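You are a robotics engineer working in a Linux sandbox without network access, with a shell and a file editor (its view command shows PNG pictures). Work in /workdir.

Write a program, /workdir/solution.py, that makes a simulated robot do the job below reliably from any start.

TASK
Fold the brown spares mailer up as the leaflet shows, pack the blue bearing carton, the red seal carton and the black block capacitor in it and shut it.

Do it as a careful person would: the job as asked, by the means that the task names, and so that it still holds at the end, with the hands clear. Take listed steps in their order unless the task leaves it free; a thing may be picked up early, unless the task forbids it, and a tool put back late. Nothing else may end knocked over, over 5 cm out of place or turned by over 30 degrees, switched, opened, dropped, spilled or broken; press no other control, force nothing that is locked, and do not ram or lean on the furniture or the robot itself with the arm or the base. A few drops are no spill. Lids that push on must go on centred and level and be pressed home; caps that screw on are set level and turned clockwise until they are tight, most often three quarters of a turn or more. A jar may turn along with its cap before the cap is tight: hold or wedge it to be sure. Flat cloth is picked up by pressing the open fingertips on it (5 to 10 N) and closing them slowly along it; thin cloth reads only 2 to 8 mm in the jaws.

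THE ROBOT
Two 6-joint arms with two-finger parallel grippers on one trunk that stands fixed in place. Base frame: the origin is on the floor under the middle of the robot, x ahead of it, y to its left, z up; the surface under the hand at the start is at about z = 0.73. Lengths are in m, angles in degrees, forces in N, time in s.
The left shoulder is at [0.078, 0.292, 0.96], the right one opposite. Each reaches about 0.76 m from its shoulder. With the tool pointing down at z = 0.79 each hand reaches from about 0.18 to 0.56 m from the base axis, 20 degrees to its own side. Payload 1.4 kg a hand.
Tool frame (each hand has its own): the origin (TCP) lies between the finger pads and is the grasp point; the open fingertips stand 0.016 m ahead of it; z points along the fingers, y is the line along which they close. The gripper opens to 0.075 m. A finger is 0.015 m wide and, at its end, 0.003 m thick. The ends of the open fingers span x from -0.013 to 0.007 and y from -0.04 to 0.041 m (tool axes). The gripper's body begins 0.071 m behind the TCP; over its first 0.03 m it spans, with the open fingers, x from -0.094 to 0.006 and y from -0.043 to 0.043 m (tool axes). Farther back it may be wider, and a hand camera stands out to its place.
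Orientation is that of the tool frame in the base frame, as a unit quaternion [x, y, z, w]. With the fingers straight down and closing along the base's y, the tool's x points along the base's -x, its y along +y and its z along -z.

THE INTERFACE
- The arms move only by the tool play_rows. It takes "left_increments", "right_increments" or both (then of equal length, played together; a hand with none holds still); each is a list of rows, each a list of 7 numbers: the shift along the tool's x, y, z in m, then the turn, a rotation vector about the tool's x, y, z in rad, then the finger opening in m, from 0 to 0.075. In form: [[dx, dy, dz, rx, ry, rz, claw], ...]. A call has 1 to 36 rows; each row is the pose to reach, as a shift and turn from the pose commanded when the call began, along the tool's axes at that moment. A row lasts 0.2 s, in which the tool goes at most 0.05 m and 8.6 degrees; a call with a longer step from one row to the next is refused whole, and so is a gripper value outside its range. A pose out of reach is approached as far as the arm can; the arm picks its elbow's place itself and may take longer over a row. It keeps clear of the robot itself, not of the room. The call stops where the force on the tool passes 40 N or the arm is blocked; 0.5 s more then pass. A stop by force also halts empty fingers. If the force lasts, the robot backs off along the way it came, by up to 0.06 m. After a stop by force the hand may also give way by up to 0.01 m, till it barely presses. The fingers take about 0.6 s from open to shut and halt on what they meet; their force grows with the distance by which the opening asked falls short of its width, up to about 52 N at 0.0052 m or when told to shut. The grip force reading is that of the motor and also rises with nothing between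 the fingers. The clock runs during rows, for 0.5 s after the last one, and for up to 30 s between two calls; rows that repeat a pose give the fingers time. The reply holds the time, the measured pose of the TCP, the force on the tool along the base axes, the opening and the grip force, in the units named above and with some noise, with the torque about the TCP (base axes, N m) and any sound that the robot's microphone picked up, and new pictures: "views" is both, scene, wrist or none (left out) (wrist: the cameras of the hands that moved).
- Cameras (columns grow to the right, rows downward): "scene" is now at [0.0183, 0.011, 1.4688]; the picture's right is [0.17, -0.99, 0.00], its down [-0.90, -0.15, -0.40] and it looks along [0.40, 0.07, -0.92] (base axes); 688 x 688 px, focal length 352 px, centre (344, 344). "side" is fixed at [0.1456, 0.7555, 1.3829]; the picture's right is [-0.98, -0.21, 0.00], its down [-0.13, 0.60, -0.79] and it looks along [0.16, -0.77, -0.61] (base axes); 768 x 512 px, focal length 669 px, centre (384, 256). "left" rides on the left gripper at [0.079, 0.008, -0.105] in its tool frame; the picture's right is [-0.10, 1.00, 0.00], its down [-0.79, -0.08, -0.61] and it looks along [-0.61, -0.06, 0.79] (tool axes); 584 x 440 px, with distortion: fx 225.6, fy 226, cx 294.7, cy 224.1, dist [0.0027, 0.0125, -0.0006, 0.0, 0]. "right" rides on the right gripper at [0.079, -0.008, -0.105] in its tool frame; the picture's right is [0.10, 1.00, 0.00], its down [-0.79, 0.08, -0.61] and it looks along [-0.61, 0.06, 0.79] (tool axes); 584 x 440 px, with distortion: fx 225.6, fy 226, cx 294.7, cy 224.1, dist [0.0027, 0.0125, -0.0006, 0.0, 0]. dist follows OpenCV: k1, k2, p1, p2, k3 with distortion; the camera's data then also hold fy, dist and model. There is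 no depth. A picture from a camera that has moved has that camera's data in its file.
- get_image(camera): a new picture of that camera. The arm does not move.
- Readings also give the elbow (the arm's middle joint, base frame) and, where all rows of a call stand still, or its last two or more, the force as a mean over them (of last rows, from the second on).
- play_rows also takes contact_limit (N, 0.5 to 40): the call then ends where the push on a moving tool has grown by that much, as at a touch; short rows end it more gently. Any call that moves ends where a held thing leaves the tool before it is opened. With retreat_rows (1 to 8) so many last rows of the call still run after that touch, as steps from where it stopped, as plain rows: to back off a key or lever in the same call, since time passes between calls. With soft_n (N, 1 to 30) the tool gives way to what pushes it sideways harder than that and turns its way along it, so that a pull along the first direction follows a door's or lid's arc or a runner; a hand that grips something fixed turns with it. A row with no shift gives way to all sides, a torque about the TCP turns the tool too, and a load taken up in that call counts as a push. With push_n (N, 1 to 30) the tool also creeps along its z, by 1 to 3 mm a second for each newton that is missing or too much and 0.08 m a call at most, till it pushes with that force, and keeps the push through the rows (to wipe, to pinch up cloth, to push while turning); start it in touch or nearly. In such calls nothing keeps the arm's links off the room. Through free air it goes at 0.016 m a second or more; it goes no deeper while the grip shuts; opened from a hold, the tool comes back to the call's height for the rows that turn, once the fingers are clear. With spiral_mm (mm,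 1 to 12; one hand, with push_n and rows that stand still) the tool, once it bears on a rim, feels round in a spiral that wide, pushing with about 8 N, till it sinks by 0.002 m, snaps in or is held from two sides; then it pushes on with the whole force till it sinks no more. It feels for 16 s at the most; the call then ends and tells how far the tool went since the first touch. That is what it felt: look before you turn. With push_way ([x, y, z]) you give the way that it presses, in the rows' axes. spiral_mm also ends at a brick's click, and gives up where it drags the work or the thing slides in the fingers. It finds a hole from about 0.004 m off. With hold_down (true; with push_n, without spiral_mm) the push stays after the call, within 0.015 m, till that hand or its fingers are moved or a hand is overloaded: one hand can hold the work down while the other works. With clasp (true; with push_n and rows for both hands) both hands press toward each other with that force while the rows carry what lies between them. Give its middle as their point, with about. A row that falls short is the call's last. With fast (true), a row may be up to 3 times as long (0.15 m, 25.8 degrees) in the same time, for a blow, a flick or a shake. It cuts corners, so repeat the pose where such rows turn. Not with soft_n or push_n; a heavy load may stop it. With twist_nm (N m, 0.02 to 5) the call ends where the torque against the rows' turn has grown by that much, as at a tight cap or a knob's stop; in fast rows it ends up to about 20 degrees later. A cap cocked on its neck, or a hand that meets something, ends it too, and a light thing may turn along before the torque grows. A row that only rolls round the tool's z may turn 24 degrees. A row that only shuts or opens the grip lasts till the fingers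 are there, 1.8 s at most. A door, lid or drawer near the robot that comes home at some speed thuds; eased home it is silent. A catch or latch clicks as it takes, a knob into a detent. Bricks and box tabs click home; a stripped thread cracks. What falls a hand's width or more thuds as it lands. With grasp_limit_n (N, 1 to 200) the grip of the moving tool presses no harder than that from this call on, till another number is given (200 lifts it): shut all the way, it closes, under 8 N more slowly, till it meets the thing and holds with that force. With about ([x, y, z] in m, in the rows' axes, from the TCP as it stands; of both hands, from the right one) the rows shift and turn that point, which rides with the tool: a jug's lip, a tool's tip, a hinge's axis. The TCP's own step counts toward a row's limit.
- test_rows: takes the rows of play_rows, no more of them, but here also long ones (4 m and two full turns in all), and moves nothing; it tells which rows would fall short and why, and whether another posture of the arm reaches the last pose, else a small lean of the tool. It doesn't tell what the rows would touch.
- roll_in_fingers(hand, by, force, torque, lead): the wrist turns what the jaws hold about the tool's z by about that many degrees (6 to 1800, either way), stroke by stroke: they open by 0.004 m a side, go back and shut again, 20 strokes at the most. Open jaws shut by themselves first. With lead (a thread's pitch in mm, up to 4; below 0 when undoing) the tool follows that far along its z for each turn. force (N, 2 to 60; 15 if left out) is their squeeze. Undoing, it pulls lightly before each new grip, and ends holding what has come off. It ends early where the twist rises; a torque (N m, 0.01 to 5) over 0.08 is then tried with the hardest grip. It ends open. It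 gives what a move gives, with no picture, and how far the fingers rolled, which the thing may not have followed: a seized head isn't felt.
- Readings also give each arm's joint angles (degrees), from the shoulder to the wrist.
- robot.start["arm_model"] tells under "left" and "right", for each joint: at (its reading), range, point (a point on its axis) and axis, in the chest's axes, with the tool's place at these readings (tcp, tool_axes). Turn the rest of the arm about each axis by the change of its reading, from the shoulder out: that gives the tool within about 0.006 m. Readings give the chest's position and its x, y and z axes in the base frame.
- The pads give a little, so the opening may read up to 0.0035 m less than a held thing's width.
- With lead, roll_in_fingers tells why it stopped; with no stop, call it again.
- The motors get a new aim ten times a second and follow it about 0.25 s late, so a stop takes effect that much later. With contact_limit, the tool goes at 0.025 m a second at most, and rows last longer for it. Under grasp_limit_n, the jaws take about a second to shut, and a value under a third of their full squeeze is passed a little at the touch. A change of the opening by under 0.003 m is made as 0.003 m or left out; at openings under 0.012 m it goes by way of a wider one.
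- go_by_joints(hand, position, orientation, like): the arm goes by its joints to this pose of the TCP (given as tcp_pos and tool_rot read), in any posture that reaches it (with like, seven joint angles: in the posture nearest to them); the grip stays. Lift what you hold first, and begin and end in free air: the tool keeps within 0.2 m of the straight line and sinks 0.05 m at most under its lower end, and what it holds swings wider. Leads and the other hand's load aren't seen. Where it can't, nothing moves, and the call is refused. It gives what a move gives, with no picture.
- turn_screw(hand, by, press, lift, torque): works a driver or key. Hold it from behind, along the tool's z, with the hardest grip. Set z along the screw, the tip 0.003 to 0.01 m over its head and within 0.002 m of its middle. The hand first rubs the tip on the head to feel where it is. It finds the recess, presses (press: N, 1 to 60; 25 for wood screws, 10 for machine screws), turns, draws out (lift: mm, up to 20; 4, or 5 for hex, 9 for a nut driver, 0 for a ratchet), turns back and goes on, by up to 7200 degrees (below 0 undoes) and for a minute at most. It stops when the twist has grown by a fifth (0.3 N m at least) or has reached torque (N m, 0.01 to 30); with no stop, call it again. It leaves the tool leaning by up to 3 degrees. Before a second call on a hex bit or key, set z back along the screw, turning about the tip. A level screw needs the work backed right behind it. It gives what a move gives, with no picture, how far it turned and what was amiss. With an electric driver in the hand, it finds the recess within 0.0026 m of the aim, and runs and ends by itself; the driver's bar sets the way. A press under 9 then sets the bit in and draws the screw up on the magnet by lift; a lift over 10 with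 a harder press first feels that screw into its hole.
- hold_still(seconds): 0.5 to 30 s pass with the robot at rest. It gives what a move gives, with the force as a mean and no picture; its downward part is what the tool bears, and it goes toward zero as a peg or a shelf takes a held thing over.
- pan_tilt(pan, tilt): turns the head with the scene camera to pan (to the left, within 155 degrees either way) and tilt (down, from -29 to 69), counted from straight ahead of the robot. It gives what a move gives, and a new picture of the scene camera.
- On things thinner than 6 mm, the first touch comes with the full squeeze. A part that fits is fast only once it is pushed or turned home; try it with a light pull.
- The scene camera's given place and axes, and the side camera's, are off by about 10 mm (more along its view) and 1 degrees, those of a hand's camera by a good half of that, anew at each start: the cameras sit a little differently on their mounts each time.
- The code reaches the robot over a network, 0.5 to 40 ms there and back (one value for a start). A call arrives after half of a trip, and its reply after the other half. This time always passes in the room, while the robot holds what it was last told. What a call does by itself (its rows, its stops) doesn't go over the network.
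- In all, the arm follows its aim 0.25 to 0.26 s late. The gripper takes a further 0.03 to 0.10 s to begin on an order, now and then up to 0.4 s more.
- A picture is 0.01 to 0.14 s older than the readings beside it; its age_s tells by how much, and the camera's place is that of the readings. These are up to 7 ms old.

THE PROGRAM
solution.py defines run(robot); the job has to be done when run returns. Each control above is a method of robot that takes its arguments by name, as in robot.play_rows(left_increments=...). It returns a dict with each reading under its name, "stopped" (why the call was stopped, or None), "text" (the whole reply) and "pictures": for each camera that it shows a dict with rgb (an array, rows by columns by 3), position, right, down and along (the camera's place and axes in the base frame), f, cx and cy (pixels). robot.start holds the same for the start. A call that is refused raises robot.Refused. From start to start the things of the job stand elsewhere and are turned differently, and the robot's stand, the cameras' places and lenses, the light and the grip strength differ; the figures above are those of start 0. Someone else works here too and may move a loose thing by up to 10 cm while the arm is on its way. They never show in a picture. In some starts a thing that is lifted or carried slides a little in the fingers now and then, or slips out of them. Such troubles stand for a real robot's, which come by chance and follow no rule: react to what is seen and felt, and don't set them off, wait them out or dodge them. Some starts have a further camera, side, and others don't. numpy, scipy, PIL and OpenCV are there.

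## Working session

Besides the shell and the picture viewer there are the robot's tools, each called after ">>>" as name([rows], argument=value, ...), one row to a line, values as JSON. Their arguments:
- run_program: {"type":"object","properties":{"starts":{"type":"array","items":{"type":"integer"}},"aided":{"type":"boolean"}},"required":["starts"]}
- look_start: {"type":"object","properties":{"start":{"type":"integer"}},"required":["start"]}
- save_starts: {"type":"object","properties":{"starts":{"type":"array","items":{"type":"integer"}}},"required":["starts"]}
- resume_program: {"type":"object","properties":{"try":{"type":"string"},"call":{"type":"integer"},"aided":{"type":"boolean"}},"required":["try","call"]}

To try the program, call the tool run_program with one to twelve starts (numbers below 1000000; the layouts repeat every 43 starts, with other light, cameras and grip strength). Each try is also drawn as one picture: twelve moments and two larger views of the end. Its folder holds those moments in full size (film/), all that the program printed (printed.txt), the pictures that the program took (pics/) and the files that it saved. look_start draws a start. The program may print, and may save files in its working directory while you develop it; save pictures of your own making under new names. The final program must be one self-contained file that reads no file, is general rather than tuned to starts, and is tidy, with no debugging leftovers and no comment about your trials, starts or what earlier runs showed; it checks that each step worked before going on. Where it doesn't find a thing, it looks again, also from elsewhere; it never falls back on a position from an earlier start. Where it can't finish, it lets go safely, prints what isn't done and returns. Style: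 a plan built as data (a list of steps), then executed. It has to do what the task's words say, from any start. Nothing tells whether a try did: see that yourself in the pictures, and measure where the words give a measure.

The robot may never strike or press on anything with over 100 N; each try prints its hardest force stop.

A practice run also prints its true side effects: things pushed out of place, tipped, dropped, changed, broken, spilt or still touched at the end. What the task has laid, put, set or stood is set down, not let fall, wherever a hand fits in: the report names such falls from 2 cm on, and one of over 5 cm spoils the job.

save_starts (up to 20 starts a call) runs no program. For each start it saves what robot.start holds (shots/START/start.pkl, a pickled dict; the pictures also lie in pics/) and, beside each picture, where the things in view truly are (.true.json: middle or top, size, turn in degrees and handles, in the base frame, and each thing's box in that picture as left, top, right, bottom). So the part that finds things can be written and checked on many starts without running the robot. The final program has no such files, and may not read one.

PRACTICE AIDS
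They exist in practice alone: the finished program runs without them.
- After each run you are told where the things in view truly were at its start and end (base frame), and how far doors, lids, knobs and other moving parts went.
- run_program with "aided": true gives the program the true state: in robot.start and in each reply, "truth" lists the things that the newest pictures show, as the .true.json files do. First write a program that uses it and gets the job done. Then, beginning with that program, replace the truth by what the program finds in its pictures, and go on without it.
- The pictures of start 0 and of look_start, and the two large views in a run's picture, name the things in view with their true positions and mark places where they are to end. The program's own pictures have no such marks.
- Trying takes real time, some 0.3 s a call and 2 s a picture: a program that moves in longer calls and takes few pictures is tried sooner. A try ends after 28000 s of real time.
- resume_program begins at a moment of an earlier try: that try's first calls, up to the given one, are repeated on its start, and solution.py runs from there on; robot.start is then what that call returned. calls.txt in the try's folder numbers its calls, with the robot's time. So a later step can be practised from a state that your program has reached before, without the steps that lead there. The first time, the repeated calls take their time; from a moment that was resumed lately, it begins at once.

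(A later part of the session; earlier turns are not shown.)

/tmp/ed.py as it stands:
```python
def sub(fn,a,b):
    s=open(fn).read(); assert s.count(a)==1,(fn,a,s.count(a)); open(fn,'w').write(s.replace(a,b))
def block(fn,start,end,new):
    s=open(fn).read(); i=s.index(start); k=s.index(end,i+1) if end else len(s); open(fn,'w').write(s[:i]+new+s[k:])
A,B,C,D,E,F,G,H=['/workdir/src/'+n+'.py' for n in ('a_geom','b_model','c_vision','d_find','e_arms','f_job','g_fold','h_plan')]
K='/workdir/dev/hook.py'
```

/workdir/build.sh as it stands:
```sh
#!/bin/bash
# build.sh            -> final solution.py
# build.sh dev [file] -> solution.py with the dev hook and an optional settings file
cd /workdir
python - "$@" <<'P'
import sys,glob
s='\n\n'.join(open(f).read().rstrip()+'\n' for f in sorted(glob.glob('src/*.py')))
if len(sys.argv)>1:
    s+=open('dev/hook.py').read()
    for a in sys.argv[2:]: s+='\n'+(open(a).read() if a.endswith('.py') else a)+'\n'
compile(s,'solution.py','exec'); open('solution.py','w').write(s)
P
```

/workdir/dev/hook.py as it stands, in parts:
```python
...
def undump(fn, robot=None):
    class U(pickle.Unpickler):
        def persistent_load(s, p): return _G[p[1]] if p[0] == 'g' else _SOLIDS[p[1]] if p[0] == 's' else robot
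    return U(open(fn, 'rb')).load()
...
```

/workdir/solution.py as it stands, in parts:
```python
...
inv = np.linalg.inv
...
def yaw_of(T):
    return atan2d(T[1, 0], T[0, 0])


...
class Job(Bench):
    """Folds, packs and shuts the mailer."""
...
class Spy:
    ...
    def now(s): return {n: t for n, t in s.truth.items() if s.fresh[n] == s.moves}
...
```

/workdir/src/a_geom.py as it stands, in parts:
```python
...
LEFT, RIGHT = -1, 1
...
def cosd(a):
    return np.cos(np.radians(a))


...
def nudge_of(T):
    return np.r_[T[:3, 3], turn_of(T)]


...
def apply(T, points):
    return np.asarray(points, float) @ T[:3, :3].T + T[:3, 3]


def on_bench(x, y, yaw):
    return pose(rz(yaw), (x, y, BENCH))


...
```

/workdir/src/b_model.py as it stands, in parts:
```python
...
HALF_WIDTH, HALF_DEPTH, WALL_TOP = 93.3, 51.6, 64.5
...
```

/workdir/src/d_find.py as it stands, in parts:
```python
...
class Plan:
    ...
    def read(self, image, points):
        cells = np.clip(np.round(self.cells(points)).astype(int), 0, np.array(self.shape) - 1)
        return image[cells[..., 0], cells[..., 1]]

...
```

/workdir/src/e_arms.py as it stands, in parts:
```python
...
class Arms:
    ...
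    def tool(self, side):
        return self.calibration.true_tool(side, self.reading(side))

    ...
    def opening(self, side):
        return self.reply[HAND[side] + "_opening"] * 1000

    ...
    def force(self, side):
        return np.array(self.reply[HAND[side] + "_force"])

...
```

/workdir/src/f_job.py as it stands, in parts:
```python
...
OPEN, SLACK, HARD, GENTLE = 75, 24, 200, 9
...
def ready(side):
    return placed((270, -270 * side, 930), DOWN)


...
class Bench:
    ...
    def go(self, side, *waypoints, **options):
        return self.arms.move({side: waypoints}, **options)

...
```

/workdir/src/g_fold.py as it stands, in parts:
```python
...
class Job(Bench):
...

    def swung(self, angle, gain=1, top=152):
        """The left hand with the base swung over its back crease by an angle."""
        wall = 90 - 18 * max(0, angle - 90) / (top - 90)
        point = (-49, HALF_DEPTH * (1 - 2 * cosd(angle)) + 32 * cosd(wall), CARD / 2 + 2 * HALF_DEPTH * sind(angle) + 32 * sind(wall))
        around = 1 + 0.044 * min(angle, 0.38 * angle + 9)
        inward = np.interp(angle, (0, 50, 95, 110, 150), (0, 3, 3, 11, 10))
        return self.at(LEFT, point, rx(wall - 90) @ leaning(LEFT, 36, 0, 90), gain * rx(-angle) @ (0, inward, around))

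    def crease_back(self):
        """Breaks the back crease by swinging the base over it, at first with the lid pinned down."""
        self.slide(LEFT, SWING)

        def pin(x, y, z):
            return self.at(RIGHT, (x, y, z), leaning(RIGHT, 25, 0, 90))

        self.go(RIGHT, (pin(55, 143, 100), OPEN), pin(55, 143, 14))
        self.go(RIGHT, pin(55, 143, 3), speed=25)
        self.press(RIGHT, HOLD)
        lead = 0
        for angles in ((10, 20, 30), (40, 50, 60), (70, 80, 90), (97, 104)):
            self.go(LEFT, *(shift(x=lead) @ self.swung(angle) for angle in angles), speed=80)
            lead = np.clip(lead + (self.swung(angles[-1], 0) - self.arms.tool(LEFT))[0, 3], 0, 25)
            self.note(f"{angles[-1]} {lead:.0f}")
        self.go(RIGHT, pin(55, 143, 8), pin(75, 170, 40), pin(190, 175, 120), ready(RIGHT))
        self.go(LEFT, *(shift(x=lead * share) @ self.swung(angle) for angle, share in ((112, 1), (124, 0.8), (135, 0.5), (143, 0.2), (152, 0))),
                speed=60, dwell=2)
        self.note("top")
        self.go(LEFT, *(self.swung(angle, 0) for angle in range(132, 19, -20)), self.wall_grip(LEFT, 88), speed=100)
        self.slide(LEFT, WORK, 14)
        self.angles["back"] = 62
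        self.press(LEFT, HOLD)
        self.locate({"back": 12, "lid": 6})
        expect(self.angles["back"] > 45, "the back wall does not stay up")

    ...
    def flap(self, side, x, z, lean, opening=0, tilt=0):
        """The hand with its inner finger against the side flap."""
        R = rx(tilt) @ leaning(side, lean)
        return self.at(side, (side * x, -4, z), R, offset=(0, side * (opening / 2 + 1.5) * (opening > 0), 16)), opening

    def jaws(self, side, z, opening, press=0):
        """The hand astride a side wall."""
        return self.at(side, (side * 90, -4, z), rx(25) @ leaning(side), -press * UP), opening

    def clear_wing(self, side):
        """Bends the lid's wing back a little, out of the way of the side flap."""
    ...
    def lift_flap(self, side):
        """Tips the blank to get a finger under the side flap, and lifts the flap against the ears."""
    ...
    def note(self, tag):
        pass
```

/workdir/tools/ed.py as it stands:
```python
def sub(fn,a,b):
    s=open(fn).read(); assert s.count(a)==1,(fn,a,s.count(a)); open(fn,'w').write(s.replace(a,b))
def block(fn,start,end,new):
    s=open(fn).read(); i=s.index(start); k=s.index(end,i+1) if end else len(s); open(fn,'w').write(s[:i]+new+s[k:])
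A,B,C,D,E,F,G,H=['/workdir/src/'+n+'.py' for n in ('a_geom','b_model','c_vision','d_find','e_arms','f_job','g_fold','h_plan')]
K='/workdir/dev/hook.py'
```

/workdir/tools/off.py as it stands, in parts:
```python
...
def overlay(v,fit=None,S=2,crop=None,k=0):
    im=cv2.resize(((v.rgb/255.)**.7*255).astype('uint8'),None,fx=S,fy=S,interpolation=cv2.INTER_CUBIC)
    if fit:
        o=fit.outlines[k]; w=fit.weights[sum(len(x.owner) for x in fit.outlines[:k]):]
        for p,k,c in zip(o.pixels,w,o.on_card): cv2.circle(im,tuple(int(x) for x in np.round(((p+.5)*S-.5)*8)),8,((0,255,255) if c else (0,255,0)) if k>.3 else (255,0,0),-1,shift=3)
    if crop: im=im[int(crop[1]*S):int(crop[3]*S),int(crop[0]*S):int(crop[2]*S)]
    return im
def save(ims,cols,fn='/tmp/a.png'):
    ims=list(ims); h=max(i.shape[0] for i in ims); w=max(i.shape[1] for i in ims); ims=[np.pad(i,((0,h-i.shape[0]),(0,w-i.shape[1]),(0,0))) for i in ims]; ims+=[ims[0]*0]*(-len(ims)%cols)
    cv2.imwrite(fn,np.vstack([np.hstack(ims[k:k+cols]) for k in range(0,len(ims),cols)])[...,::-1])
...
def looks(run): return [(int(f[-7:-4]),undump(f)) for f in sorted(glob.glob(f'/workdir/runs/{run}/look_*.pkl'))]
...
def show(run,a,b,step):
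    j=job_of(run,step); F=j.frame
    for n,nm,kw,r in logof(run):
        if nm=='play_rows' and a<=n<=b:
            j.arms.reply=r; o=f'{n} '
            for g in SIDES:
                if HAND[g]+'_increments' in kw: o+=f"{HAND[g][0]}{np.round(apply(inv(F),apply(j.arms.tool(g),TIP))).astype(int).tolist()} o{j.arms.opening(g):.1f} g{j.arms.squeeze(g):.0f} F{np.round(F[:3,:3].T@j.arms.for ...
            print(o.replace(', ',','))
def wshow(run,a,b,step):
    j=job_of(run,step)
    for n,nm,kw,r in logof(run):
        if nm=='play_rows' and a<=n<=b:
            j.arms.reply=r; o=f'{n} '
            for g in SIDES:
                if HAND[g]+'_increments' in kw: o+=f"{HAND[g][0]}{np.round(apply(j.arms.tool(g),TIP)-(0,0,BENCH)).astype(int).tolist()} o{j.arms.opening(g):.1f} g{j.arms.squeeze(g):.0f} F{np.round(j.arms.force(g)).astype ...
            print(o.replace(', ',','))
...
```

>>> resume_program(try="096_start99", call=239, aided=true)

```text
start 99: the program ran to its end; ended at 432 s after 115 calls; force stops 4, the hardest at 52 N; side effects: none; picture: runs/105_start99/film.png
truly, at the start (base frame, m): brown spares mailer middle [0.37, 0.033, 0.731], turned -99.0 degrees; blue bearing carton middle [0.542, 0.305, 0.738], turned -162.0 degrees; brown spares mailer inside top [0.374, 0.032, 0.733], turned -99.0 degrees; red seal carton middle [0.301, 0.429, 0.74], turned 136.0 degrees; black block capacitor middle [0.464, -0.184, 0.739], turned 17.0 degrees; brown spares mailer left front ear middle [0.308, 0.157, 0.731], turned to -0.0 degrees (shut 90.0, open 0.0); brown spares mailer left inner wall middle [0.401, 0.224, 0.731], turned to -0.0 degrees (shut 90.0, open 0.0); brown spares mailer left wall top middle [0.396, 0.19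, 0.731], turned to -0.0 degrees (shut 90.0, open 0.0); brown spares mailer left outer wall middle [0.39, 0.156, 0.731], turned to -0.0 degrees (shut 90.0, open 0.0); brown spares mailer left back ear middle [0.468, 0.13, 0.731], turned to 0.0 degrees (shut 90.0, open 0.0); brown spares mailer front wall middle [0.288, 0.046, 0.731], turned to 0.0 degrees (shut 90.0, open 0.0); brown spares mailer right inner wall middle [0.338, -0.159, 0.731], turned to -0.0 degrees (shut 90.0, open 0.0); brown spares mailer right wall top middle [0.343, -0.125, 0.731], turned to -0.0 degrees (shut 90.0, open 0.0); brown spares mailer back wall middle [0.452, 0.019, 0.731], turned to -0.0 degrees (shut 90.0, open 0.0); brown spares mailer left lid wing middle [0.549, 0.109, 0.731], turned to 0.0 degrees (shut 90.0, open 0.0); brown spares mailer right outer wall middle [0.349, -0.091, 0.731], turned to -0.0 degrees (shut 90.0, open 0.0)
truly, at the end (base frame, m): brown spares mailer middle [0.411, -0.015, 0.731], turned -82.0 degrees; blue bearing carton middle [0.542, 0.305, 0.738], turned -162.0 degrees; brown spares mailer inside top [0.415, -0.014, 0.733], turned -82.0 degrees; red seal carton middle [0.301, 0.429, 0.74], turned 136.0 degrees; black block capacitor middle [0.497, -0.208, 0.739], turned 13.0 degrees; brown spares mailer right inner wall middle [0.428, -0.14, 0.814], turned to 1.4 degrees (shut 90.0, open 0.0); brown spares mailer right front ear middle [0.37, -0.113, 0.769], turned to 86.9 degrees (shut 90.0, open 0.0); brown spares mailer right wall top middle [0.429, -0.149, 0.781], turned to 57.6 degrees (shut 90.0, open 0.0); brown spares mailer left inner wall middle [0.384, 0.177, 0.733], turned to 1.1 degrees (shut 90.0, open 0.0); brown spares mailer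 left wall top middle [0.389, 0.143, 0.732], turned to 1.0 degrees (shut 90.0, open 0.0); brown spares mailer left front ear middle [0.345, 0.069, 0.769], turned to 84.2 degrees (shut 90.0, open 0.0); brown spares mailer right outer wall middle [0.426, -0.129, 0.755], turned to 46.9 degrees (shut 90.0, open 0.0); brown spares mailer left outer wall middle [0.394, 0.109, 0.732], turned to 0.1 degrees (shut 90.0, open 0.0); brown spares mailer left lid wing middle [0.49, 0.102, 0.836], turned to -1.1 degrees (shut 90.0, open 0.0); brown spares mailer left back ear middle [0.439, 0.082, 0.768], turned to 84.8 degrees (shut 90.0, open 0.0); brown spares mailer right back ear middle [0.464, -0.1, 0.768], turned to 86.4 degrees (shut 90.0, open 0.0)
truly, parts that move: brown spares mailer left front ear turns from 90 (shut) to 0 (open) degrees: -0 at the start, -0 to 94.8 on the way, 84.2 at the end; brown spares mailer left inner wall turns from 90 (shut) to 0 (open) degrees: -0 at the start, -0 to 1.7 on the way, 1.1 at the end; brown spares mailer left wall top turns from 90 (shut) to 0 (open) degrees: -0 at the start, -0 to 2 on the way, 1 at the end; brown spares mailer left outer wall turns from 90 (shut) to 0 (open) degrees: -0 at the start, -0 to 4.4 on the way, 0.1 at the end; brown spares mailer left back ear turns from 90 (shut) to 0 (open) degrees: 0 at the start, 0 to 95.9 on the way, 84.8 at the end; brown spares mailer front wall turns from 90 (shut) to 0 (open) degrees: 0 at the start, 0 to 88.2 on the way, 50.1 at the end; brown spares mailer right inner wall turns from 90 (shut) to 0 (open) degrees: -0 at the start, -0 to 8.8 on the way, 1.4 at the end; brown spares mailer right wall top turns from 90 (shut) to 0 (open) degrees: -0 at the start, -0.1 to 101.6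 on the way, 57.6 at the end
resume 104_start99/state_16.pkl 16
   [242] pushed: wR-20 t1 l2.4[-1,1,0]
   [249] under: oL4 t11 l2.1[1,0,-1]
   [252] raised: oL1 oR46 tR7 iR6  l2.1[-2,-2,11] r19.8[1,0,-1]
   [254] raised: oR68  l2.1[-2,-4,12] r50.4[1,1,1]
   [256] raised: oR88  l2.1[-2,-2,11]
   [257] STOP row 7 (right hand): the force on the tool passed its limit at
16 [239-262] FAIL 392,-1,-87/402,17,-77 lid-0 feR82/90 wR-1/-5 oR-0/90 tR1/50 :: roll the right side wall: stopped in row 7 (right hand): the force on the tool passed its limit at 52 N (the readings are from after the stop); the commanded pose is now the measured one
   [271] pushed: wR-49 tR31  l2.4[-2,0,5]
   [278] under: oL4 oR48 t11 l2.4[1,1,-1]
   [281] raised: oL1  l2.4[-2,-3,9] r20.4[1,2,0]
   [283] raised: oR62  l2.4[-1,-2,9] r49.8[0,1,0]
   [285] raised: oR79 tR39  l2.4[-1,-2,9]
   [286] STOP row 7 (right hand): the force on the tool passed its limit at
16 [265-291] FAIL 396,2,-84/402,20,-78 lid0 beL89/95 feR81/87 wR-16/-22 oR52/72 tR20/96 :: roll the right side wall: stopped in row 7 (right hand): the force on the tool passed its limit at 52 N (the readings are from after the stop); the commanded pose is now the measured one
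   [300] pushed: tR53  l2.4[-2,0,7]
   [307] under: oL4 oR48 t10 l2.1[0,1,0]
   [310] raised: oL1  l2.4[-2,-2,11] r19.8[0,1,-1]
   [312] raised:  l2.4[-2,-3,10] r49.5[0,1,-1]
   [314] raised: oR64 tR67  l2.4[-1,-3,11]
   [315] STOP row 7 (right hand): the force on the tool passed its limit at
16 [294-320] FAIL 398,6,-82/406,25,-76 lid1 beL90/96 wR-14/-21 oR50/56 tR41/102 iR15/9 :: roll the right side wall: stopped in row 7 (right hand): the force on the tool passed its limit at 51 N (the readings are from after the stop); the commanded pose is now the measured one
   [329] pushed: tR58  l2.4[-2,0,8]
   [334] REACH right row 6 (row 6: joint 4 at its end (1 is at the shoulder); short by 0.005 m and 2.0 degrees)
   [337] under: oR48  l2.1[-1,0,0]
   [338] STOP row 3 (left hand): the force on the tool passed its limit at 
16 [323-343] FAIL 403,10,-80/410,-14,-82,t1 front90/85 lid-0 wR-13 tR48/58 iR12/1 :: roll the right side wall: stopped in row 3 (left hand): the force on the tool passed its limit at 40 N (the readings are from after the stop); the commanded pose is now the measured one
UNDONE ['roll the right side wall']
```

```bash
cd /workdir; cat runs/096_start95/printed.txt | cut -c1-200;  python - <<'E'
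exec(open('/workdir/tools/off.py').read())
n0=undump('runs/096_start95/state_09.pkl')[1]; wshow('096_start95',n0,n0+50,9)
print()
n0=undump('runs/096_start93/state_09.pkl')[1]; wshow('096_start93',n0,n0+20,9)
E
```

```text
9 [145-167] FAIL 383,0,-90/389,-8,-92 back34/38 lid2/0 :: raise the back wall: the back wall does not stay up
9 [169-191] FAIL 384,-0,-90/390,-8,-92 back32/35 lid4/0 :: raise the back wall: the back wall does not stay up
9 [193-216] FAIL 383,-0,-90/389,-8,-93 back30/33 lid7/0 :: raise the back wall: the back wall does not stay up
   [277] REACH left  row 1 (row 1: the arm can't take that pose from this posture; short by 0.0 m and 3.0 degrees)
   [315] heard click
   [346] heard click
   [464] STOP row 13 (left hand): the held thing left the tool; the command
28 [462] shut the lid: 376,-4,-88/378,-14,-90 lid90 tL90/81 tR90/80
UNDONE []
146 l[304,48,32] o2.2 g51 F[0,0,1] 
147 l[260,48,33] o2.2 g51 F[1,-1,1] 
148 r[455,-55,13] o75.0 g0 F[0,-1,1] 
149 r[455,-55,6] o75.0 g0 F[-2,-1,3] 
150 r[453,-57,2] o75.0 g0 F[0,0,21] 
151 l[277,50,85] o2.2 g52 F[-1,1,-3] 
152 l[312,51,121] o2.2 g51 F[-2,1,-2] 
153 l[355,52,133] o2.2 g51 F[-4,-1,-2] 
154 l[383,52,130] o2.2 g51 F[-5,0,-1] 
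155 r[271,-269,201] o75.0 g0 F[1,1,0] 
156 l[425,53,87] o2.2 g52 F[-3,-2,5] 
157 l[259,46,36] o2.2 g51 F[-1,1,2] 
158 l[259,46,35] o2.2 g51 F[1,-1,2] 
159 l[331,52,29] o2.2 g51 F[2,0,5] 
160 l[328,54,27] o2.2 g51 F[1,0,18] 
161 l[326,56,26] o2.2 g51 F[0,-1,22] 
168 r[271,-268,201] o75.0 g0 F[0,1,-1] 
169 r[270,-269,200] o75.0 g0 F[1,-1,0] 
170 l[334,49,32] o2.2 g50 F[1,0,2] 
171 l[265,49,34] o2.2 g51 F[1,-1,1] 
172 r[454,-54,16] o75.0 g0 F[1,1,1] 
173 r[453,-54,6] o75.0 g0 F[0,-1,3] 
174 r[452,-57,2] o74.8 g0 F[-1,0,20] 
175 l[282,51,85] o2.2 g51 F[-1,-1,0] 
176 l[321,50,122] o2.2 g51 F[0,0,-4] 
177 l[359,52,133] o2.2 g51 F[-5,-3,-2] 
178 l[381,52,130] o2.2 g51 F[-5,-5,2] 
179 r[272,-270,202] o75.0 g0 F[1,0,0] 
180 l[423,55,85] o2.2 g51 F[-4,1,4] 
181 l[264,48,34] o2.2 g50 F[1,0,2] 
182 l[264,48,34] o2.2 g51 F[0,-1,2] 
183 l[333,53,30] o2.2 g51 F[0,1,4] 
184 l[329,54,27] o2.2 g50 F[1,0,17] 
185 l[328,57,26] o2.2 g51 F[-1,0,23] 
192 r[273,-270,203] o75.0 g0 F[0,0,0] 
193 r[271,-270,201] o75.0 g0 F[0,0,0] 
194 l[336,50,34] o2.2 g51 F[-2,1,1] 
195 l[266,48,34] o2.2 g51 F[1,-1,1] 

171 l[319,42,35] o2.2 g56 F[-1,1,1] 
172 l[264,49,34] o2.2 g56 F[1,0,0] 
173 r[453,-56,15] o75.0 g0 F[-1,-1,1] 
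174 r[453,-55,5] o75.0 g0 F[-2,-1,4] 
175 r[451,-58,2] o75.0 g0 F[2,0,19] 
176 r[451,-58,1] o75.0 g0 F[-1,0,21] 
177 l[278,50,83] o2.2 g56 F[-1,1,-3] 
178 l[313,51,122] o2.2 g56 F[-2,0,-3] 
179 l[354,52,133] o2.2 g56 F[-4,3,0] 
180 l[386,53,133] o2.2 g56 F[-3,-2,8] 
181 r[270,-268,199] o75.0 g0 F[1,0,0] 
182 l[445,51,91] o2.2 g56 F[7,2,22] 
183 l[259,44,36] o2.2 g56 F[-1,1,3] 
184 l[259,44,35] o2.2 g56 F[0,0,3] 
185 l[331,51,32] o2.2 g56 F[0,-2,14] 
186 l[329,52,30] o2.2 g56 F[0,0,20] 
190 r[472,-125,32] o0.0 g42 F[-1,0,0] 
```

```bash
cd /workdir; python - <<'E'
exec(open('/workdir/tools/off.py').read())
run='105_start99'; show(run,239,262,16); ims=[]
for n,d in looks(run):
    if n in(245,262):
        print(n,np.round(d['frame'][:2,3]),round(yaw_of(d['frame'])),d['truth']['m']['centre'],d['truth']['m']['yaw'],np.round(inv(d['gauge'])@d['frame'])[:2,3])
        if n==262: ims=[overlay(d['views'][0],S=2,crop=(220,230,510,450)),overlay(d['views'][1],S=1),overlay(d['views'][2],S=1)]
save(ims,3)
E
./build.sh dev "NOTES=lambda i: i==9" "STOP=10" "RETRY=lambda i:False"
cat >> solution.py <<'E'
_n0=Job.note
def _n1(job,tag):
    _n0(job,tag); T=job.arms.robot.now(); print('      ',{k[2:] or 'base':(np.round(np.multiply(t['centre'],1e3)).astype(int).tolist(),t.get('tilt'),t.get('now')) for k,t in T.items() if k in('m','m back wall','m lid','m front wall')})
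Job.note=_n1
E
```

```text
240 r[126,30,121] o0.0 g40 F[1,0,0] 
241 r[116,90,121] o0.0 g40 F[0,-2,1] 
243 r[197,1,144] o0.0 g40 F[0,0,-1] 
247 l[-94,3,21] o2.1 g52 F[0,0,1] r[256,16,14] o0.0 g40 F[0,1,0] 
248 r[192,15,13] o0.0 g40 F[1,0,0] 
250 l[-93,2,7] o2.1 g52 F[-2,-3,11] r[189,15,22] o0.0 g40 F[1,0,-1] 
251 r[160,14,71] o19.8 g0 F[1,0,-1] 
253 r[141,17,82] o50.4 g0 F[1,1,1] 
255 r[123,17,81] o74.7 g0 F[1,1,1] 
257 r[90,48,71] o54.0 g0 F[3,-3,10] 
262 [392.  -1.] -87 [0.402, 0.017, 0.732] -77.0 [388.   0.]
```

View /tmp/a.png

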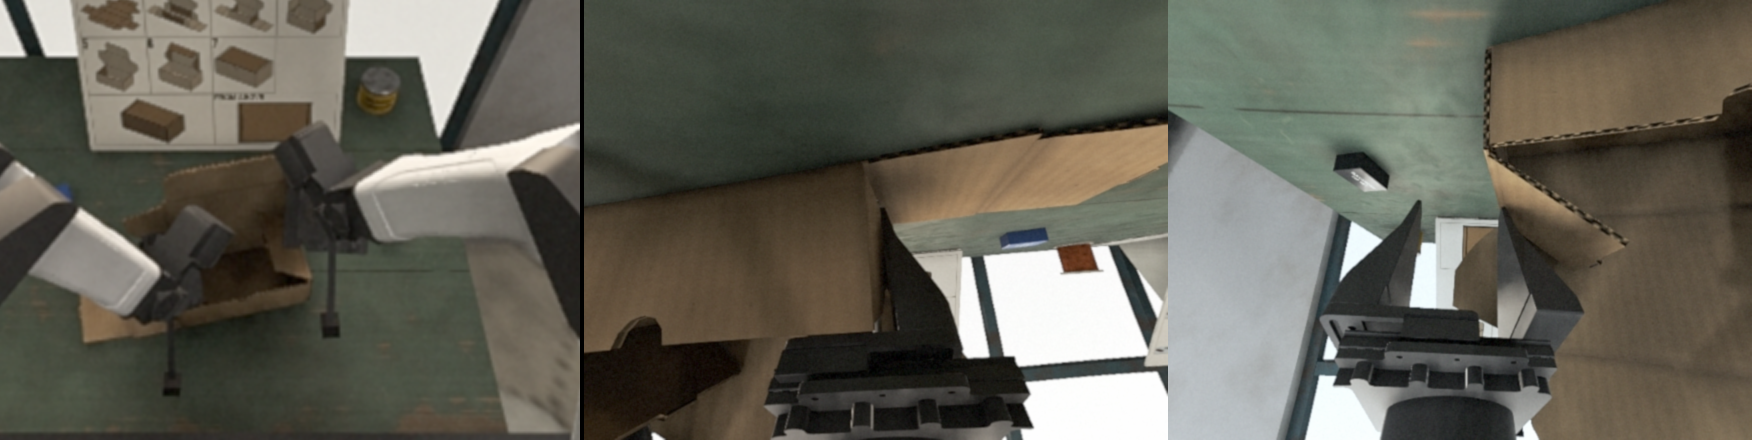

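>>> resume_program(try="096_start95", call=145, aided=true)

```text
start 95: the program ran to its end; ended at 233 s after 30 calls; force stops 0; side effects: pk mailer front is still touched; picture: runs/106_start95/film.png
truly, at the start (base frame, m): brown spares mailer middle [0.336, 0.01, 0.731], turned -104.0 degrees; blue bearing carton middle [0.563, 0.295, 0.738], turned -39.0 degrees; brown spares mailer inside top [0.34, 0.009, 0.733], turned -104.0 degrees; red seal carton middle [0.323, 0.327, 0.74], turned -53.0 degrees; black block capacitor middle [0.539, -0.208, 0.739], turned -169.0 degrees; brown spares mailer right outer wall middle [0.305, -0.111, 0.731], turned to -0.0 degrees (shut 90.0, open 0.0); brown spares mailer right back ear middle [0.387, -0.119, 0.731], turned to 0.0 degrees (shut 90.0, open 0.0); brown spares mailer right wall top middle [0.296, -0.145, 0.731], turned to -0.0 degrees (shut 90.0, open 0.0); brown spares mailer right front ear middle [0.229, -0.079, 0.731], turned to -0.0 degrees (shut 90.0, open 0.0); brown spares mailer back wall middle [0.417, -0.011, 0.731], turned to -0.0 degrees (shut 90.0, open 0.0); brown spares mailer right inner wall middle [0.288, -0.178, 0.731], turned to -0.0 degrees (shut 90.0, open 0.0); brown spares mailer front wall middle [0.256, 0.031, 0.731], turned to 0.0 degrees (shut 90.0, open 0.0); brown spares mailer right lid wing middle [0.469, -0.133, 0.731], turned to 0.0 degrees (shut 90.0, open 0.0); brown spares mailer lid middle [0.495, -0.031, 0.731], turned to -0.0 degrees (shut 90.0, open 0.0); brown spares mailer left front ear middle [0.285, 0.139, 0.731], turned to -0.0 degrees (shut 90.0, open 0.0); brown spares mailer left outer wall middle [0.367, 0.131, 0.731],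 turned to -0.0 degrees (shut 90.0, open 0.0)
truly, at the end (base frame, m): brown spares mailer middle [0.388, -0.008, 0.731], turned -92.0 degrees; blue bearing carton middle [0.563, 0.295, 0.738], turned -39.0 degrees; brown spares mailer inside top [0.392, -0.008, 0.733], turned -92.0 degrees; red seal carton middle [0.335, 0.45, 0.74], turned -15.0 degrees; black block capacitor middle [0.536, -0.223, 0.739], turned -171.0 degrees; brown spares mailer left front ear middle [0.34, 0.107, 0.762], turned to 0.0 degrees (shut 90.0, open 0.0); brown spares mailer front wall middle [0.335, -0.005, 0.763], turned to 87.4 degrees (shut 90.0, open 0.0); brown spares mailer left outer wall middle [0.393, 0.117, 0.732], turned to 0.7 degrees (shut 90.0, open 0.0); brown spares mailer left wall top middle [0.395, 0.152, 0.732], turned to 0.0 degrees (shut 90.0, open 0.0); brown spares mailer left back ear middle [0.468, 0.102, 0.75], turned to 0.4 degrees (shut 90.0, open 0.0); brown spares mailer back wall middle [0.465, -0.011, 0.751], turned to 38.2 degrees (shut 90.0, open 0.0); brown spares mailer left inner wall middle [0.396, 0.186, 0.733], turned to 0.0 degrees (shut 90.0, open 0.0); brown spares mailer right front ear middle [0.331, -0.118, 0.762], turned to 0.1 degrees (shut 90.0, open 0.0); brown spares mailer right outer wall middle [0.383, -0.133, 0.732], turned to 0.6 degrees (shut 90.0, open 0.0); brown spares mailer left lid wing middle [0.532, 0.092, 0.802], turned to 0.4 degrees (shut 90.0, open 0.0); brown spares mailer lid middle [0.528, -0.013, 0.802], turned to 0.5 degrees (shut 90.0, open 0.0)
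truly, parts that move: brown spares mailer right outer wall turns from 90 (shut) to 0 (open) degrees: -0 at the start, -0 to 0.7 on the way, 0.6 at the end; brown spares mailer right back ear turns from 90 (shut) to 0 (open) degrees: 0 at the start, 0 to 0.1 on the way, 0.1 at the end; brown spares mailer right wall top turns from 90 (shut) to 0 (open) degrees: -0 at the start, -0.1 to -0 on the way, -0.1 at the end; brown spares mailer right front ear turns from 90 (shut) to 0 (open) degrees: -0 at the start, -0 to 0.1 on the way, 0.1 at the end; brown spares mailer back wall turns from 90 (shut) to 0 (open) degrees: -0 at the start, -0 to 95.1 on the way, 38.2 at the end; brown spares mailer right inner wall turns from 90 (shut) to 0 (open) degrees: -0 at the start, -0 to 0.1 on the way, 0.1 at the end; brown spares mailer front wall turns from 90 (shut) to 0 (open) degrees: 0 at the start, 0 to 91.7 on the way, 87.4 at the end; brown spares mailer right lid wing turns from 90 (shut) to 0 (open) degrees: 0 at the start, 0 to 0.3 on the way, 0.3 at the end
resume 096_start95/state_09.pkl 9
   [152] 30 0: front61 back24 lid5 t28 l2.2[-1,-1,-2] r74.8[1,2,22]
       {'base': ([323, -7, 761], 28, None), 'front wall': ([278, -5, 817], None, 60.7), 'back wall': ([400, -11, 734], None, 23.5), 'lid': ([481, -15, 732], None, 4.8)}
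   [154] 60 0: front33 back52 t57 l2.2[-1,-2,-2] r74.8[1,3,21]
       {'base': ([341, -8, 780], 57, None), 'front wall': ([312, -7, 854], None, 33.1), 'back wall': ([400, -11, 734], None, 51.5), 'lid': ([482, -15, 732], None, 5.1)}
   [156] 90 6: front10 back79 t82 l2.2[1,-4,-1] r74.8[0,1,21]
       {'base': ([362, -9, 785], 82, None), 'front wall': ([355, -9, 867], None, 9.6), 'back wall': ([400, -11, 733], None, 79.4), 'lid': ([482, -15, 731], None, 2.4)}
   [158] 104 11: front1 back95 t96 l2.2[0,-4,1] r74.8[1,-1,22]
       {'base': ([374, -9, 783], 96, None), 'front wall': ([382, -10, 865], None, 1.3), 'back wall': ([400, -11, 732], None, 95.1), 'lid': ([482, -15, 731], None, 0.4)}
   [161] top: front79 back39 t39 l2.2[-1,-4,4]
       {'base': ([453, -9, 764], 39, None), 'front wall': ([427, -9, 824], None, 79.1), 'back wall': ([524, -12, 732], None, 38.8), 'lid': ([605, -14, 732], None, 0.5)}
9 [145-172] FAIL 383,1,-90/388,-8,-92 back36/38 lid3/0 :: the back wall does not stay up
```

```bash
cd /workdir; python - <<'E'
exec(open('/workdir/tools/ed.py').read())
sub(G,'''    def swung(self, angle, gain=1, top=152):
        """The left hand with the base swung over its back crease by an angle."""
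        wall = 90 - 18 * max(0, angle - 90) / (top - 90)''','''    def swung(self, angle, gain=1, lead=0, extra=0):
        """The left hand with the base swung over its back crease by an angle, a little ahead and bearing on it."""
        wall = 90 - 0.29 * max(0, angle - 90)''')
sub(G,'''        point = (-49, HALF_DEPTH * (1 - 2 * cosd(angle)) + 32 * cosd(wall),''','''        point = (-49, HALF_DEPTH * (1 - 2 * cosd(angle)) + 32 * cosd(wall) + lead,''')
sub(G,'''        inward = np.interp(angle, (0, 50, 95, 110, 150), (0, 3, 3, 11, 10))''','''        inward = np.interp(angle, (0, 50, 95, 104, 150), (0, 3, 3, 10, 10)) + extra''')
block(G,'        lead = 0\n','        self.note("top")','''        lead = extra = 0
        for angles in ((10, 20, 30), (40, 50, 60), (70, 80, 90), (97, 104), (104,), (104,)):
            self.go(LEFT, *(self.swung(angle, 1, lead, extra) for angle in angles), speed=80)
            lead = np.clip(lead + (self.swung(angles[-1], 0) - self.arms.tool(LEFT))[0, 3], 0, 25)
            extra = np.clip(extra + (angles[-1] > 100) * (11 - self.arms.force(LEFT)[2]), 0, 16)
            self.note(f"{angles[-1]} {lead:.0f} {extra:.0f}")
        self.go(RIGHT, pin(55, 143, 8), pin(75, 170, 40), pin(190, 175, 120), ready(RIGHT))
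        self.go(LEFT, *(self.swung(angle, 1, lead * share, extra * share) for angle, share in ((112, 1), (124, 0.8), (135, 0.5), (143, 0.2), (152, 0))),
                speed=60, dwell=2)
''')
E
./build.sh dev "NOTES=lambda i: i==9" "STOP=10" "RETRY=lambda i:False"
```

```text
(no output)
```

>>> resume_program(try="096_start95", call=145, aided=true)

```text
start 95: the program ran to its end; ended at 234 s after 31 calls; force stops 0; side effects: pk mailer front is still touched; picture: runs/107_start95/film.png
truly, at the start (base frame, m): brown spares mailer middle [0.336, 0.01, 0.731], turned -104.0 degrees; blue bearing carton middle [0.563, 0.295, 0.738], turned -39.0 degrees; brown spares mailer inside top [0.34, 0.009, 0.733], turned -104.0 degrees; red seal carton middle [0.323, 0.327, 0.74], turned -53.0 degrees; black block capacitor middle [0.539, -0.208, 0.739], turned -169.0 degrees; brown spares mailer right outer wall middle [0.305, -0.111, 0.731], turned to -0.0 degrees (shut 90.0, open 0.0); brown spares mailer right back ear middle [0.387, -0.119, 0.731], turned to 0.0 degrees (shut 90.0, open 0.0); brown spares mailer right wall top middle [0.296, -0.145, 0.731], turned to -0.0 degrees (shut 90.0, open 0.0); brown spares mailer right front ear middle [0.229, -0.079, 0.731], turned to -0.0 degrees (shut 90.0, open 0.0); brown spares mailer back wall middle [0.417, -0.011, 0.731], turned to -0.0 degrees (shut 90.0, open 0.0); brown spares mailer right inner wall middle [0.288, -0.178, 0.731], turned to -0.0 degrees (shut 90.0, open 0.0); brown spares mailer front wall middle [0.256, 0.031, 0.731], turned to 0.0 degrees (shut 90.0, open 0.0); brown spares mailer right lid wing middle [0.469, -0.133, 0.731], turned to 0.0 degrees (shut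 90.0, open 0.0); brown spares mailer lid middle [0.495, -0.031, 0.731], turned to -0.0 degrees (shut 90.0, open 0.0); brown spares mailer left front ear middle [0.285, 0.139, 0.731], turned to -0.0 degrees (shut 90.0, open 0.0); brown spares mailer left outer wall middle [0.367, 0.131, 0.731], turned to -0.0 degrees (shut 90.0, open 0.0)
truly, at the end (base frame, m): brown spares mailer middle [0.388, -0.009, 0.731], turned -93.0 degrees; blue bearing carton middle [0.563, 0.295, 0.738], turned -39.0 degrees; brown spares mailer inside top [0.392, -0.01, 0.733], turned -93.0 degrees; red seal carton middle [0.335, 0.45, 0.74], turned -15.0 degrees; black block capacitor middle [0.536, -0.223, 0.739], turned -171.0 degrees; brown spares mailer left front ear middle [0.341, 0.106, 0.762], turned to 0.0 degrees (shut 90.0, open 0.0); brown spares mailer front wall middle [0.335, -0.007, 0.763], turned to 87.3 degrees (shut 90.0, open 0.0); brown spares mailer left outer wall middle [0.394, 0.115, 0.732], turned to 0.1 degrees (shut 90.0, open 0.0); brown spares mailer left wall top middle [0.396, 0.15, 0.732], turned to 0.0 degrees (shut 90.0, open 0.0); brown spares mailer left back ear middle [0.46, 0.1, 0.757], turned to -0.0 degrees (shut 90.0, open 0.0); brown spares mailer back wall middle [0.455, -0.013, 0.759], turned to 59.8 degrees (shut 90.0, open 0.0); brown spares mailer left inner wall middle [0.397, 0.184, 0.732], turned to 0.0 degrees (shut 90.0, open 0.0); brown spares mailer right front ear middle [0.33, -0.119, 0.762], turned to 0.1 degrees (shut 90.0, open 0.0); brown spares mailer left lid wing middle [0.501, 0.09, 0.829], turned to 0.4 degrees (shut 90.0, open 0.0); brown spares mailer lid middle [0.496, -0.015, 0.829], turned to 0.5 degrees (shut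 90.0, open 0.0); brown spares mailer right outer wall middle [0.382, -0.134, 0.732], turned to 0.8 degrees (shut 90.0, open 0.0)
truly, parts that move: brown spares mailer right outer wall turns from 90 (shut) to 0 (open) degrees: -0 at the start, -0.1 to 0.8 on the way, 0.8 at the end; brown spares mailer right back ear turns from 90 (shut) to 0 (open) degrees: 0 at the start, 0 to 0.1 on the way, 0.1 at the end; brown spares mailer right wall top turns from 90 (shut) to 0 (open) degrees: -0 at the start, -0.1 to -0 on the way, -0.1 at the end; brown spares mailer right front ear turns from 90 (shut) to 0 (open) degrees: -0 at the start, -0 to 0.1 on the way, 0.1 at the end; brown spares mailer back wall turns from 90 (shut) to 0 (open) degrees: -0 at the start, -0 to 138.2 on the way, 59.8 at the end; brown spares mailer right inner wall turns from 90 (shut) to 0 (open) degrees: -0 at the start, -0 to -0 on the way, -0 at the end; brown spares mailer front wall turns from 90 (shut) to 0 (open) degrees: 0 at the start, -24.3 to 88.4 on the way, 87.3 at the end; brown spares mailer right lid wing turns from 90 (shut) to 0 (open) degrees: 0 at the start, 0 to 0.4 on the way, 0.4 at the end
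resume 106_start95/state_09.pkl 9
   [152] 30 0 0: front61 back23 lid5 t28 l2.2[-1,-1,-3] r74.8[2,2,23]
   [154] 60 0 0: front33 back51 t56 l2.2[-1,-4,-3] r74.8[2,3,22]
   [156] 90 6 0: front10 back79 lid2 t81 l2.2[4,-3,-1] r74.8[1,2,21]
   [158] 104 14 9: front3 back94 t94 l2.2[3,-4,2] r74.8[1,0,21]
   [160] 104 19 10: back95 t95 l2.2[3,-2,10] r74.8[1,0,20]
   [162] 104 21 15: front2 back97 t97 l2.2[3,-4,6] r74.8[2,2,21]
   [165] top: front-24 back138 oL-4 t139 l2.2[-1,2,13]
9 [145] raise the back wall: 383,-1,-90/388,-9,-93 back57/60 lid2/0
```

```bash
cd /workdir; cat > dev/x.py <<'E'
STOP=16
NOTECAMS=('scene','right')
def EXTRA(job):
    self=job; side=RIGHT; job.attempt=0
    def tell(tag):
        job.note(tag); m=job.arms.robot.now()['m']; Ft=job.gauge@on_bench(m['centre'][0]*1e3,m['centre'][1]*1e3,m['yaw']); o=job.arms.opening(side)
        print('        box',np.round(nudge_of(inv(job.frame)@Ft)[[0,1,5]]),'finger',np.round(apply(inv(Ft)@job.arms.tool(side),(0,o/2,16))))
    tell('start'); self.clear_wing(side); tell('cleared'); self.lift_flap(side); tell('lifted')
    for w in (self.flap(side, 80, 86, 16, OPEN, 25),self.flap(side, 68, 74, 10, OPEN, 25), *(self.jaws(side, *row) for row in ((62,68),(52, 60), (41, 54), (25, 52)))):
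        self.go(side,w,speed=80,may_stop=True); tell('w')
E
./build.sh dev "NOTES=lambda i: i==16" "RETRY=lambda i:False" dev/x.py
```

```text
(no output)
```

>>> resume_program(try="096_start99", call=239, aided=true)

```text
start 99: the program ran to its end; ended at 351 s after 49 calls; force stops 0; side effects: pk mailer is still touched; pk mailer left front ear is still touched; pk mailer left back ear is still touched; pk mailer lid is still touched; pk mailer right roll is still touched; pk mailer right inner is still touched; picture: runs/108_start99/film.png
truly, at the start (base frame, m): brown spares mailer middle [0.37, 0.033, 0.731], turned -99.0 degrees; blue bearing carton middle [0.542, 0.305, 0.738], turned -162.0 degrees; brown spares mailer inside top [0.374, 0.032, 0.733], turned -99.0 degrees; red seal carton middle [0.301, 0.429, 0.74], turned 136.0 degrees; black block capacitor middle [0.464, -0.184, 0.739], turned 17.0 degrees; brown spares mailer left front ear middle [0.308, 0.157, 0.731], turned to -0.0 degrees (shut 90.0, open 0.0); brown spares mailer left inner wall middle [0.401, 0.224, 0.731], turned to -0.0 degrees (shut 90.0, open 0.0); brown spares mailer left wall top middle [0.396, 0.19, 0.731], turned to -0.0 degrees (shut 90.0, open 0.0); brown spares mailer left outer wall middle [0.39, 0.156, 0.731], turned to -0.0 degrees (shut 90.0, open 0.0); brown spares mailer left back ear middle [0.468, 0.13, 0.731], turned to 0.0 degrees (shut 90.0, open 0.0); brown spares mailer front wall middle [0.288, 0.046, 0.731], turned to 0.0 degrees (shut 90.0, open 0.0); brown spares mailer right inner wall middle [0.338, -0.159, 0.731], turned to -0.0 degrees (shut 90.0, open 0.0); brown spares mailer right wall top middle [0.343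, -0.125, 0.731], turned to -0.0 degrees (shut 90.0, open 0.0); brown spares mailer back wall middle [0.452, 0.019, 0.731], turned to -0.0 degrees (shut 90.0, open 0.0); brown spares mailer left lid wing middle [0.549, 0.109, 0.731], turned to 0.0 degrees (shut 90.0, open 0.0); brown spares mailer right outer wall middle [0.349, -0.091, 0.731], turned to -0.0 degrees (shut 90.0, open 0.0)
truly, at the end (base frame, m): brown spares mailer middle [0.394, 0.016, 0.731], turned -82.0 degrees; blue bearing carton middle [0.542, 0.305, 0.738], turned -162.0 degrees; brown spares mailer inside top [0.398, 0.017, 0.733], turned -82.0 degrees; black block capacitor middle [0.497, -0.208, 0.739], turned 13.0 degrees; brown spares mailer left front ear middle [0.352, 0.099, 0.762], turned to 94.5 degrees (shut 90.0, open 0.0); brown spares mailer left back ear middle [0.409, 0.107, 0.761], turned to 95.4 degrees (shut 90.0, open 0.0); brown spares mailer right wall top middle [0.407, -0.073, 0.797], turned to 33.7 degrees (shut 90.0, open 0.0); brown spares mailer left outer wall middle [0.376, 0.14, 0.732], turned to 0.6 degrees (shut 90.0, open 0.0); brown spares mailer right outer wall middle [0.408, -0.075, 0.763], turned to 90.9 degrees (shut 90.0, open 0.0); brown spares mailer right front ear middle [0.376, -0.071, 0.762], turned to 105.9 degrees (shut 90.0, open 0.0); brown spares mailer right back ear middle [0.435, -0.062, 0.761], turned to 106.3 degrees (shut 90.0, open 0.0); brown spares mailer right inner wall middle [0.404, -0.053, 0.825], turned to 1.4 degrees (shut 90.0, open 0.0); brown spares mailer left wall top middle [0.371, 0.174, 0.732], turned to 1.2 degrees (shut 90.0, open 0.0); brown spares mailer right lid wing middle [0.464, -0.079, 0.844], turned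 to -5.7 degrees (shut 90.0, open 0.0); brown spares mailer front wall middle [0.342, 0.009, 0.763], turned to 88.2 degrees (shut 90.0, open 0.0); brown spares mailer back wall middle [0.444, 0.024, 0.763], turned to 91.9 degrees (shut 90.0, open 0.0)
truly, parts that move: brown spares mailer left front ear turns from 90 (shut) to 0 (open) degrees: -0 at the start, -0 to 94.5 on the way, 94.5 at the end; brown spares mailer left inner wall turns from 90 (shut) to 0 (open) degrees: -0 at the start, -0 to 1.3 on the way, 1.3 at the end; brown spares mailer left wall top turns from 90 (shut) to 0 (open) degrees: -0 at the start, -0 to 1.6 on the way, 1.2 at the end; brown spares mailer left outer wall turns from 90 (shut) to 0 (open) degrees: -0 at the start, -0 to 3.9 on the way, 0.6 at the end; brown spares mailer left back ear turns from 90 (shut) to 0 (open) degrees: 0 at the start, 0 to 95.4 on the way, 95.4 at the end; brown spares mailer front wall turns from 90 (shut) to 0 (open) degrees: 0 at the start, 0 to 88.3 on the way, 88.2 at the end; brown spares mailer right inner wall turns from 90 (shut) to 0 (open) degrees: -0 at the start, -0 to 9.9 on the way, 1.4 at the end; brown spares mailer right wall top turns from 90 (shut) to 0 (open) degrees: -0 at the start, -0.1 to 33.7 on the way, 33.7 at the end
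resume 105_start99/state_16.pkl 16
   [241] start:  l2.1[-1,-1,-1] r40.2[0,0,0]
        box [-2.  1. -0.] finger [ 246. -114.  199.]
   [245] pushed: lid-6 wR-20 t1 l2.4[-1,0,1]
   [251] cleared:  l2.4[1,0,0]
        box [ 0. -2.  0.] finger [201. -15. 145.]
   [255] under: oL4 t11 l2.1[0,1,0]
   [259] raised: oL1 oR46 tR7 iR6  l2.1[-2,-4,13] r19.8[1,1,-1]
   [262] raised: oR68  l2.1[-3,-3,13] r50.4[0,0,0]
   [265] raised: oR88  l2.1[-2,-3,12]
   [267] lifted:  l2.1[-2,-3,12]
        box [-2. -7. -2.] finger [96.  6. 94.]
   [270] w: tR17 iR10  l2.1[-2,-3,11] r74.4[3,-3,6]
        box [-2. -7. -2.] finger [86.  7. 86.]
   [273] w: tR27 iR6  l2.4[-3,-1,11] r73.8[9,-2,9]
        box [-8. -2.  1.] finger [87.  9. 79.]
   [276] w: tR21  l3.0[-7,-3,10] r66.3[15,1,9]
        box [-16.   7.   6.] finger [92.  4. 70.]
   [279] w:  l3.0[-7,-3,9] r58.8[16,-4,20]
        box [-16.   7.   6.] finger [94.  3. 63.]
   [282] w: feR94 beR94  l2.7[-7,-2,10] r52.5[10,-1,22]
        box [-15.   7.   5.] finger [97.  7. 54.]
   [285] w: feR104 beR104 tR34 iR1  l2.7[-7,0,7] r52.2[15,-3,30]
        box [-15.   7.   5.] finger [101.   6.  40.]
```

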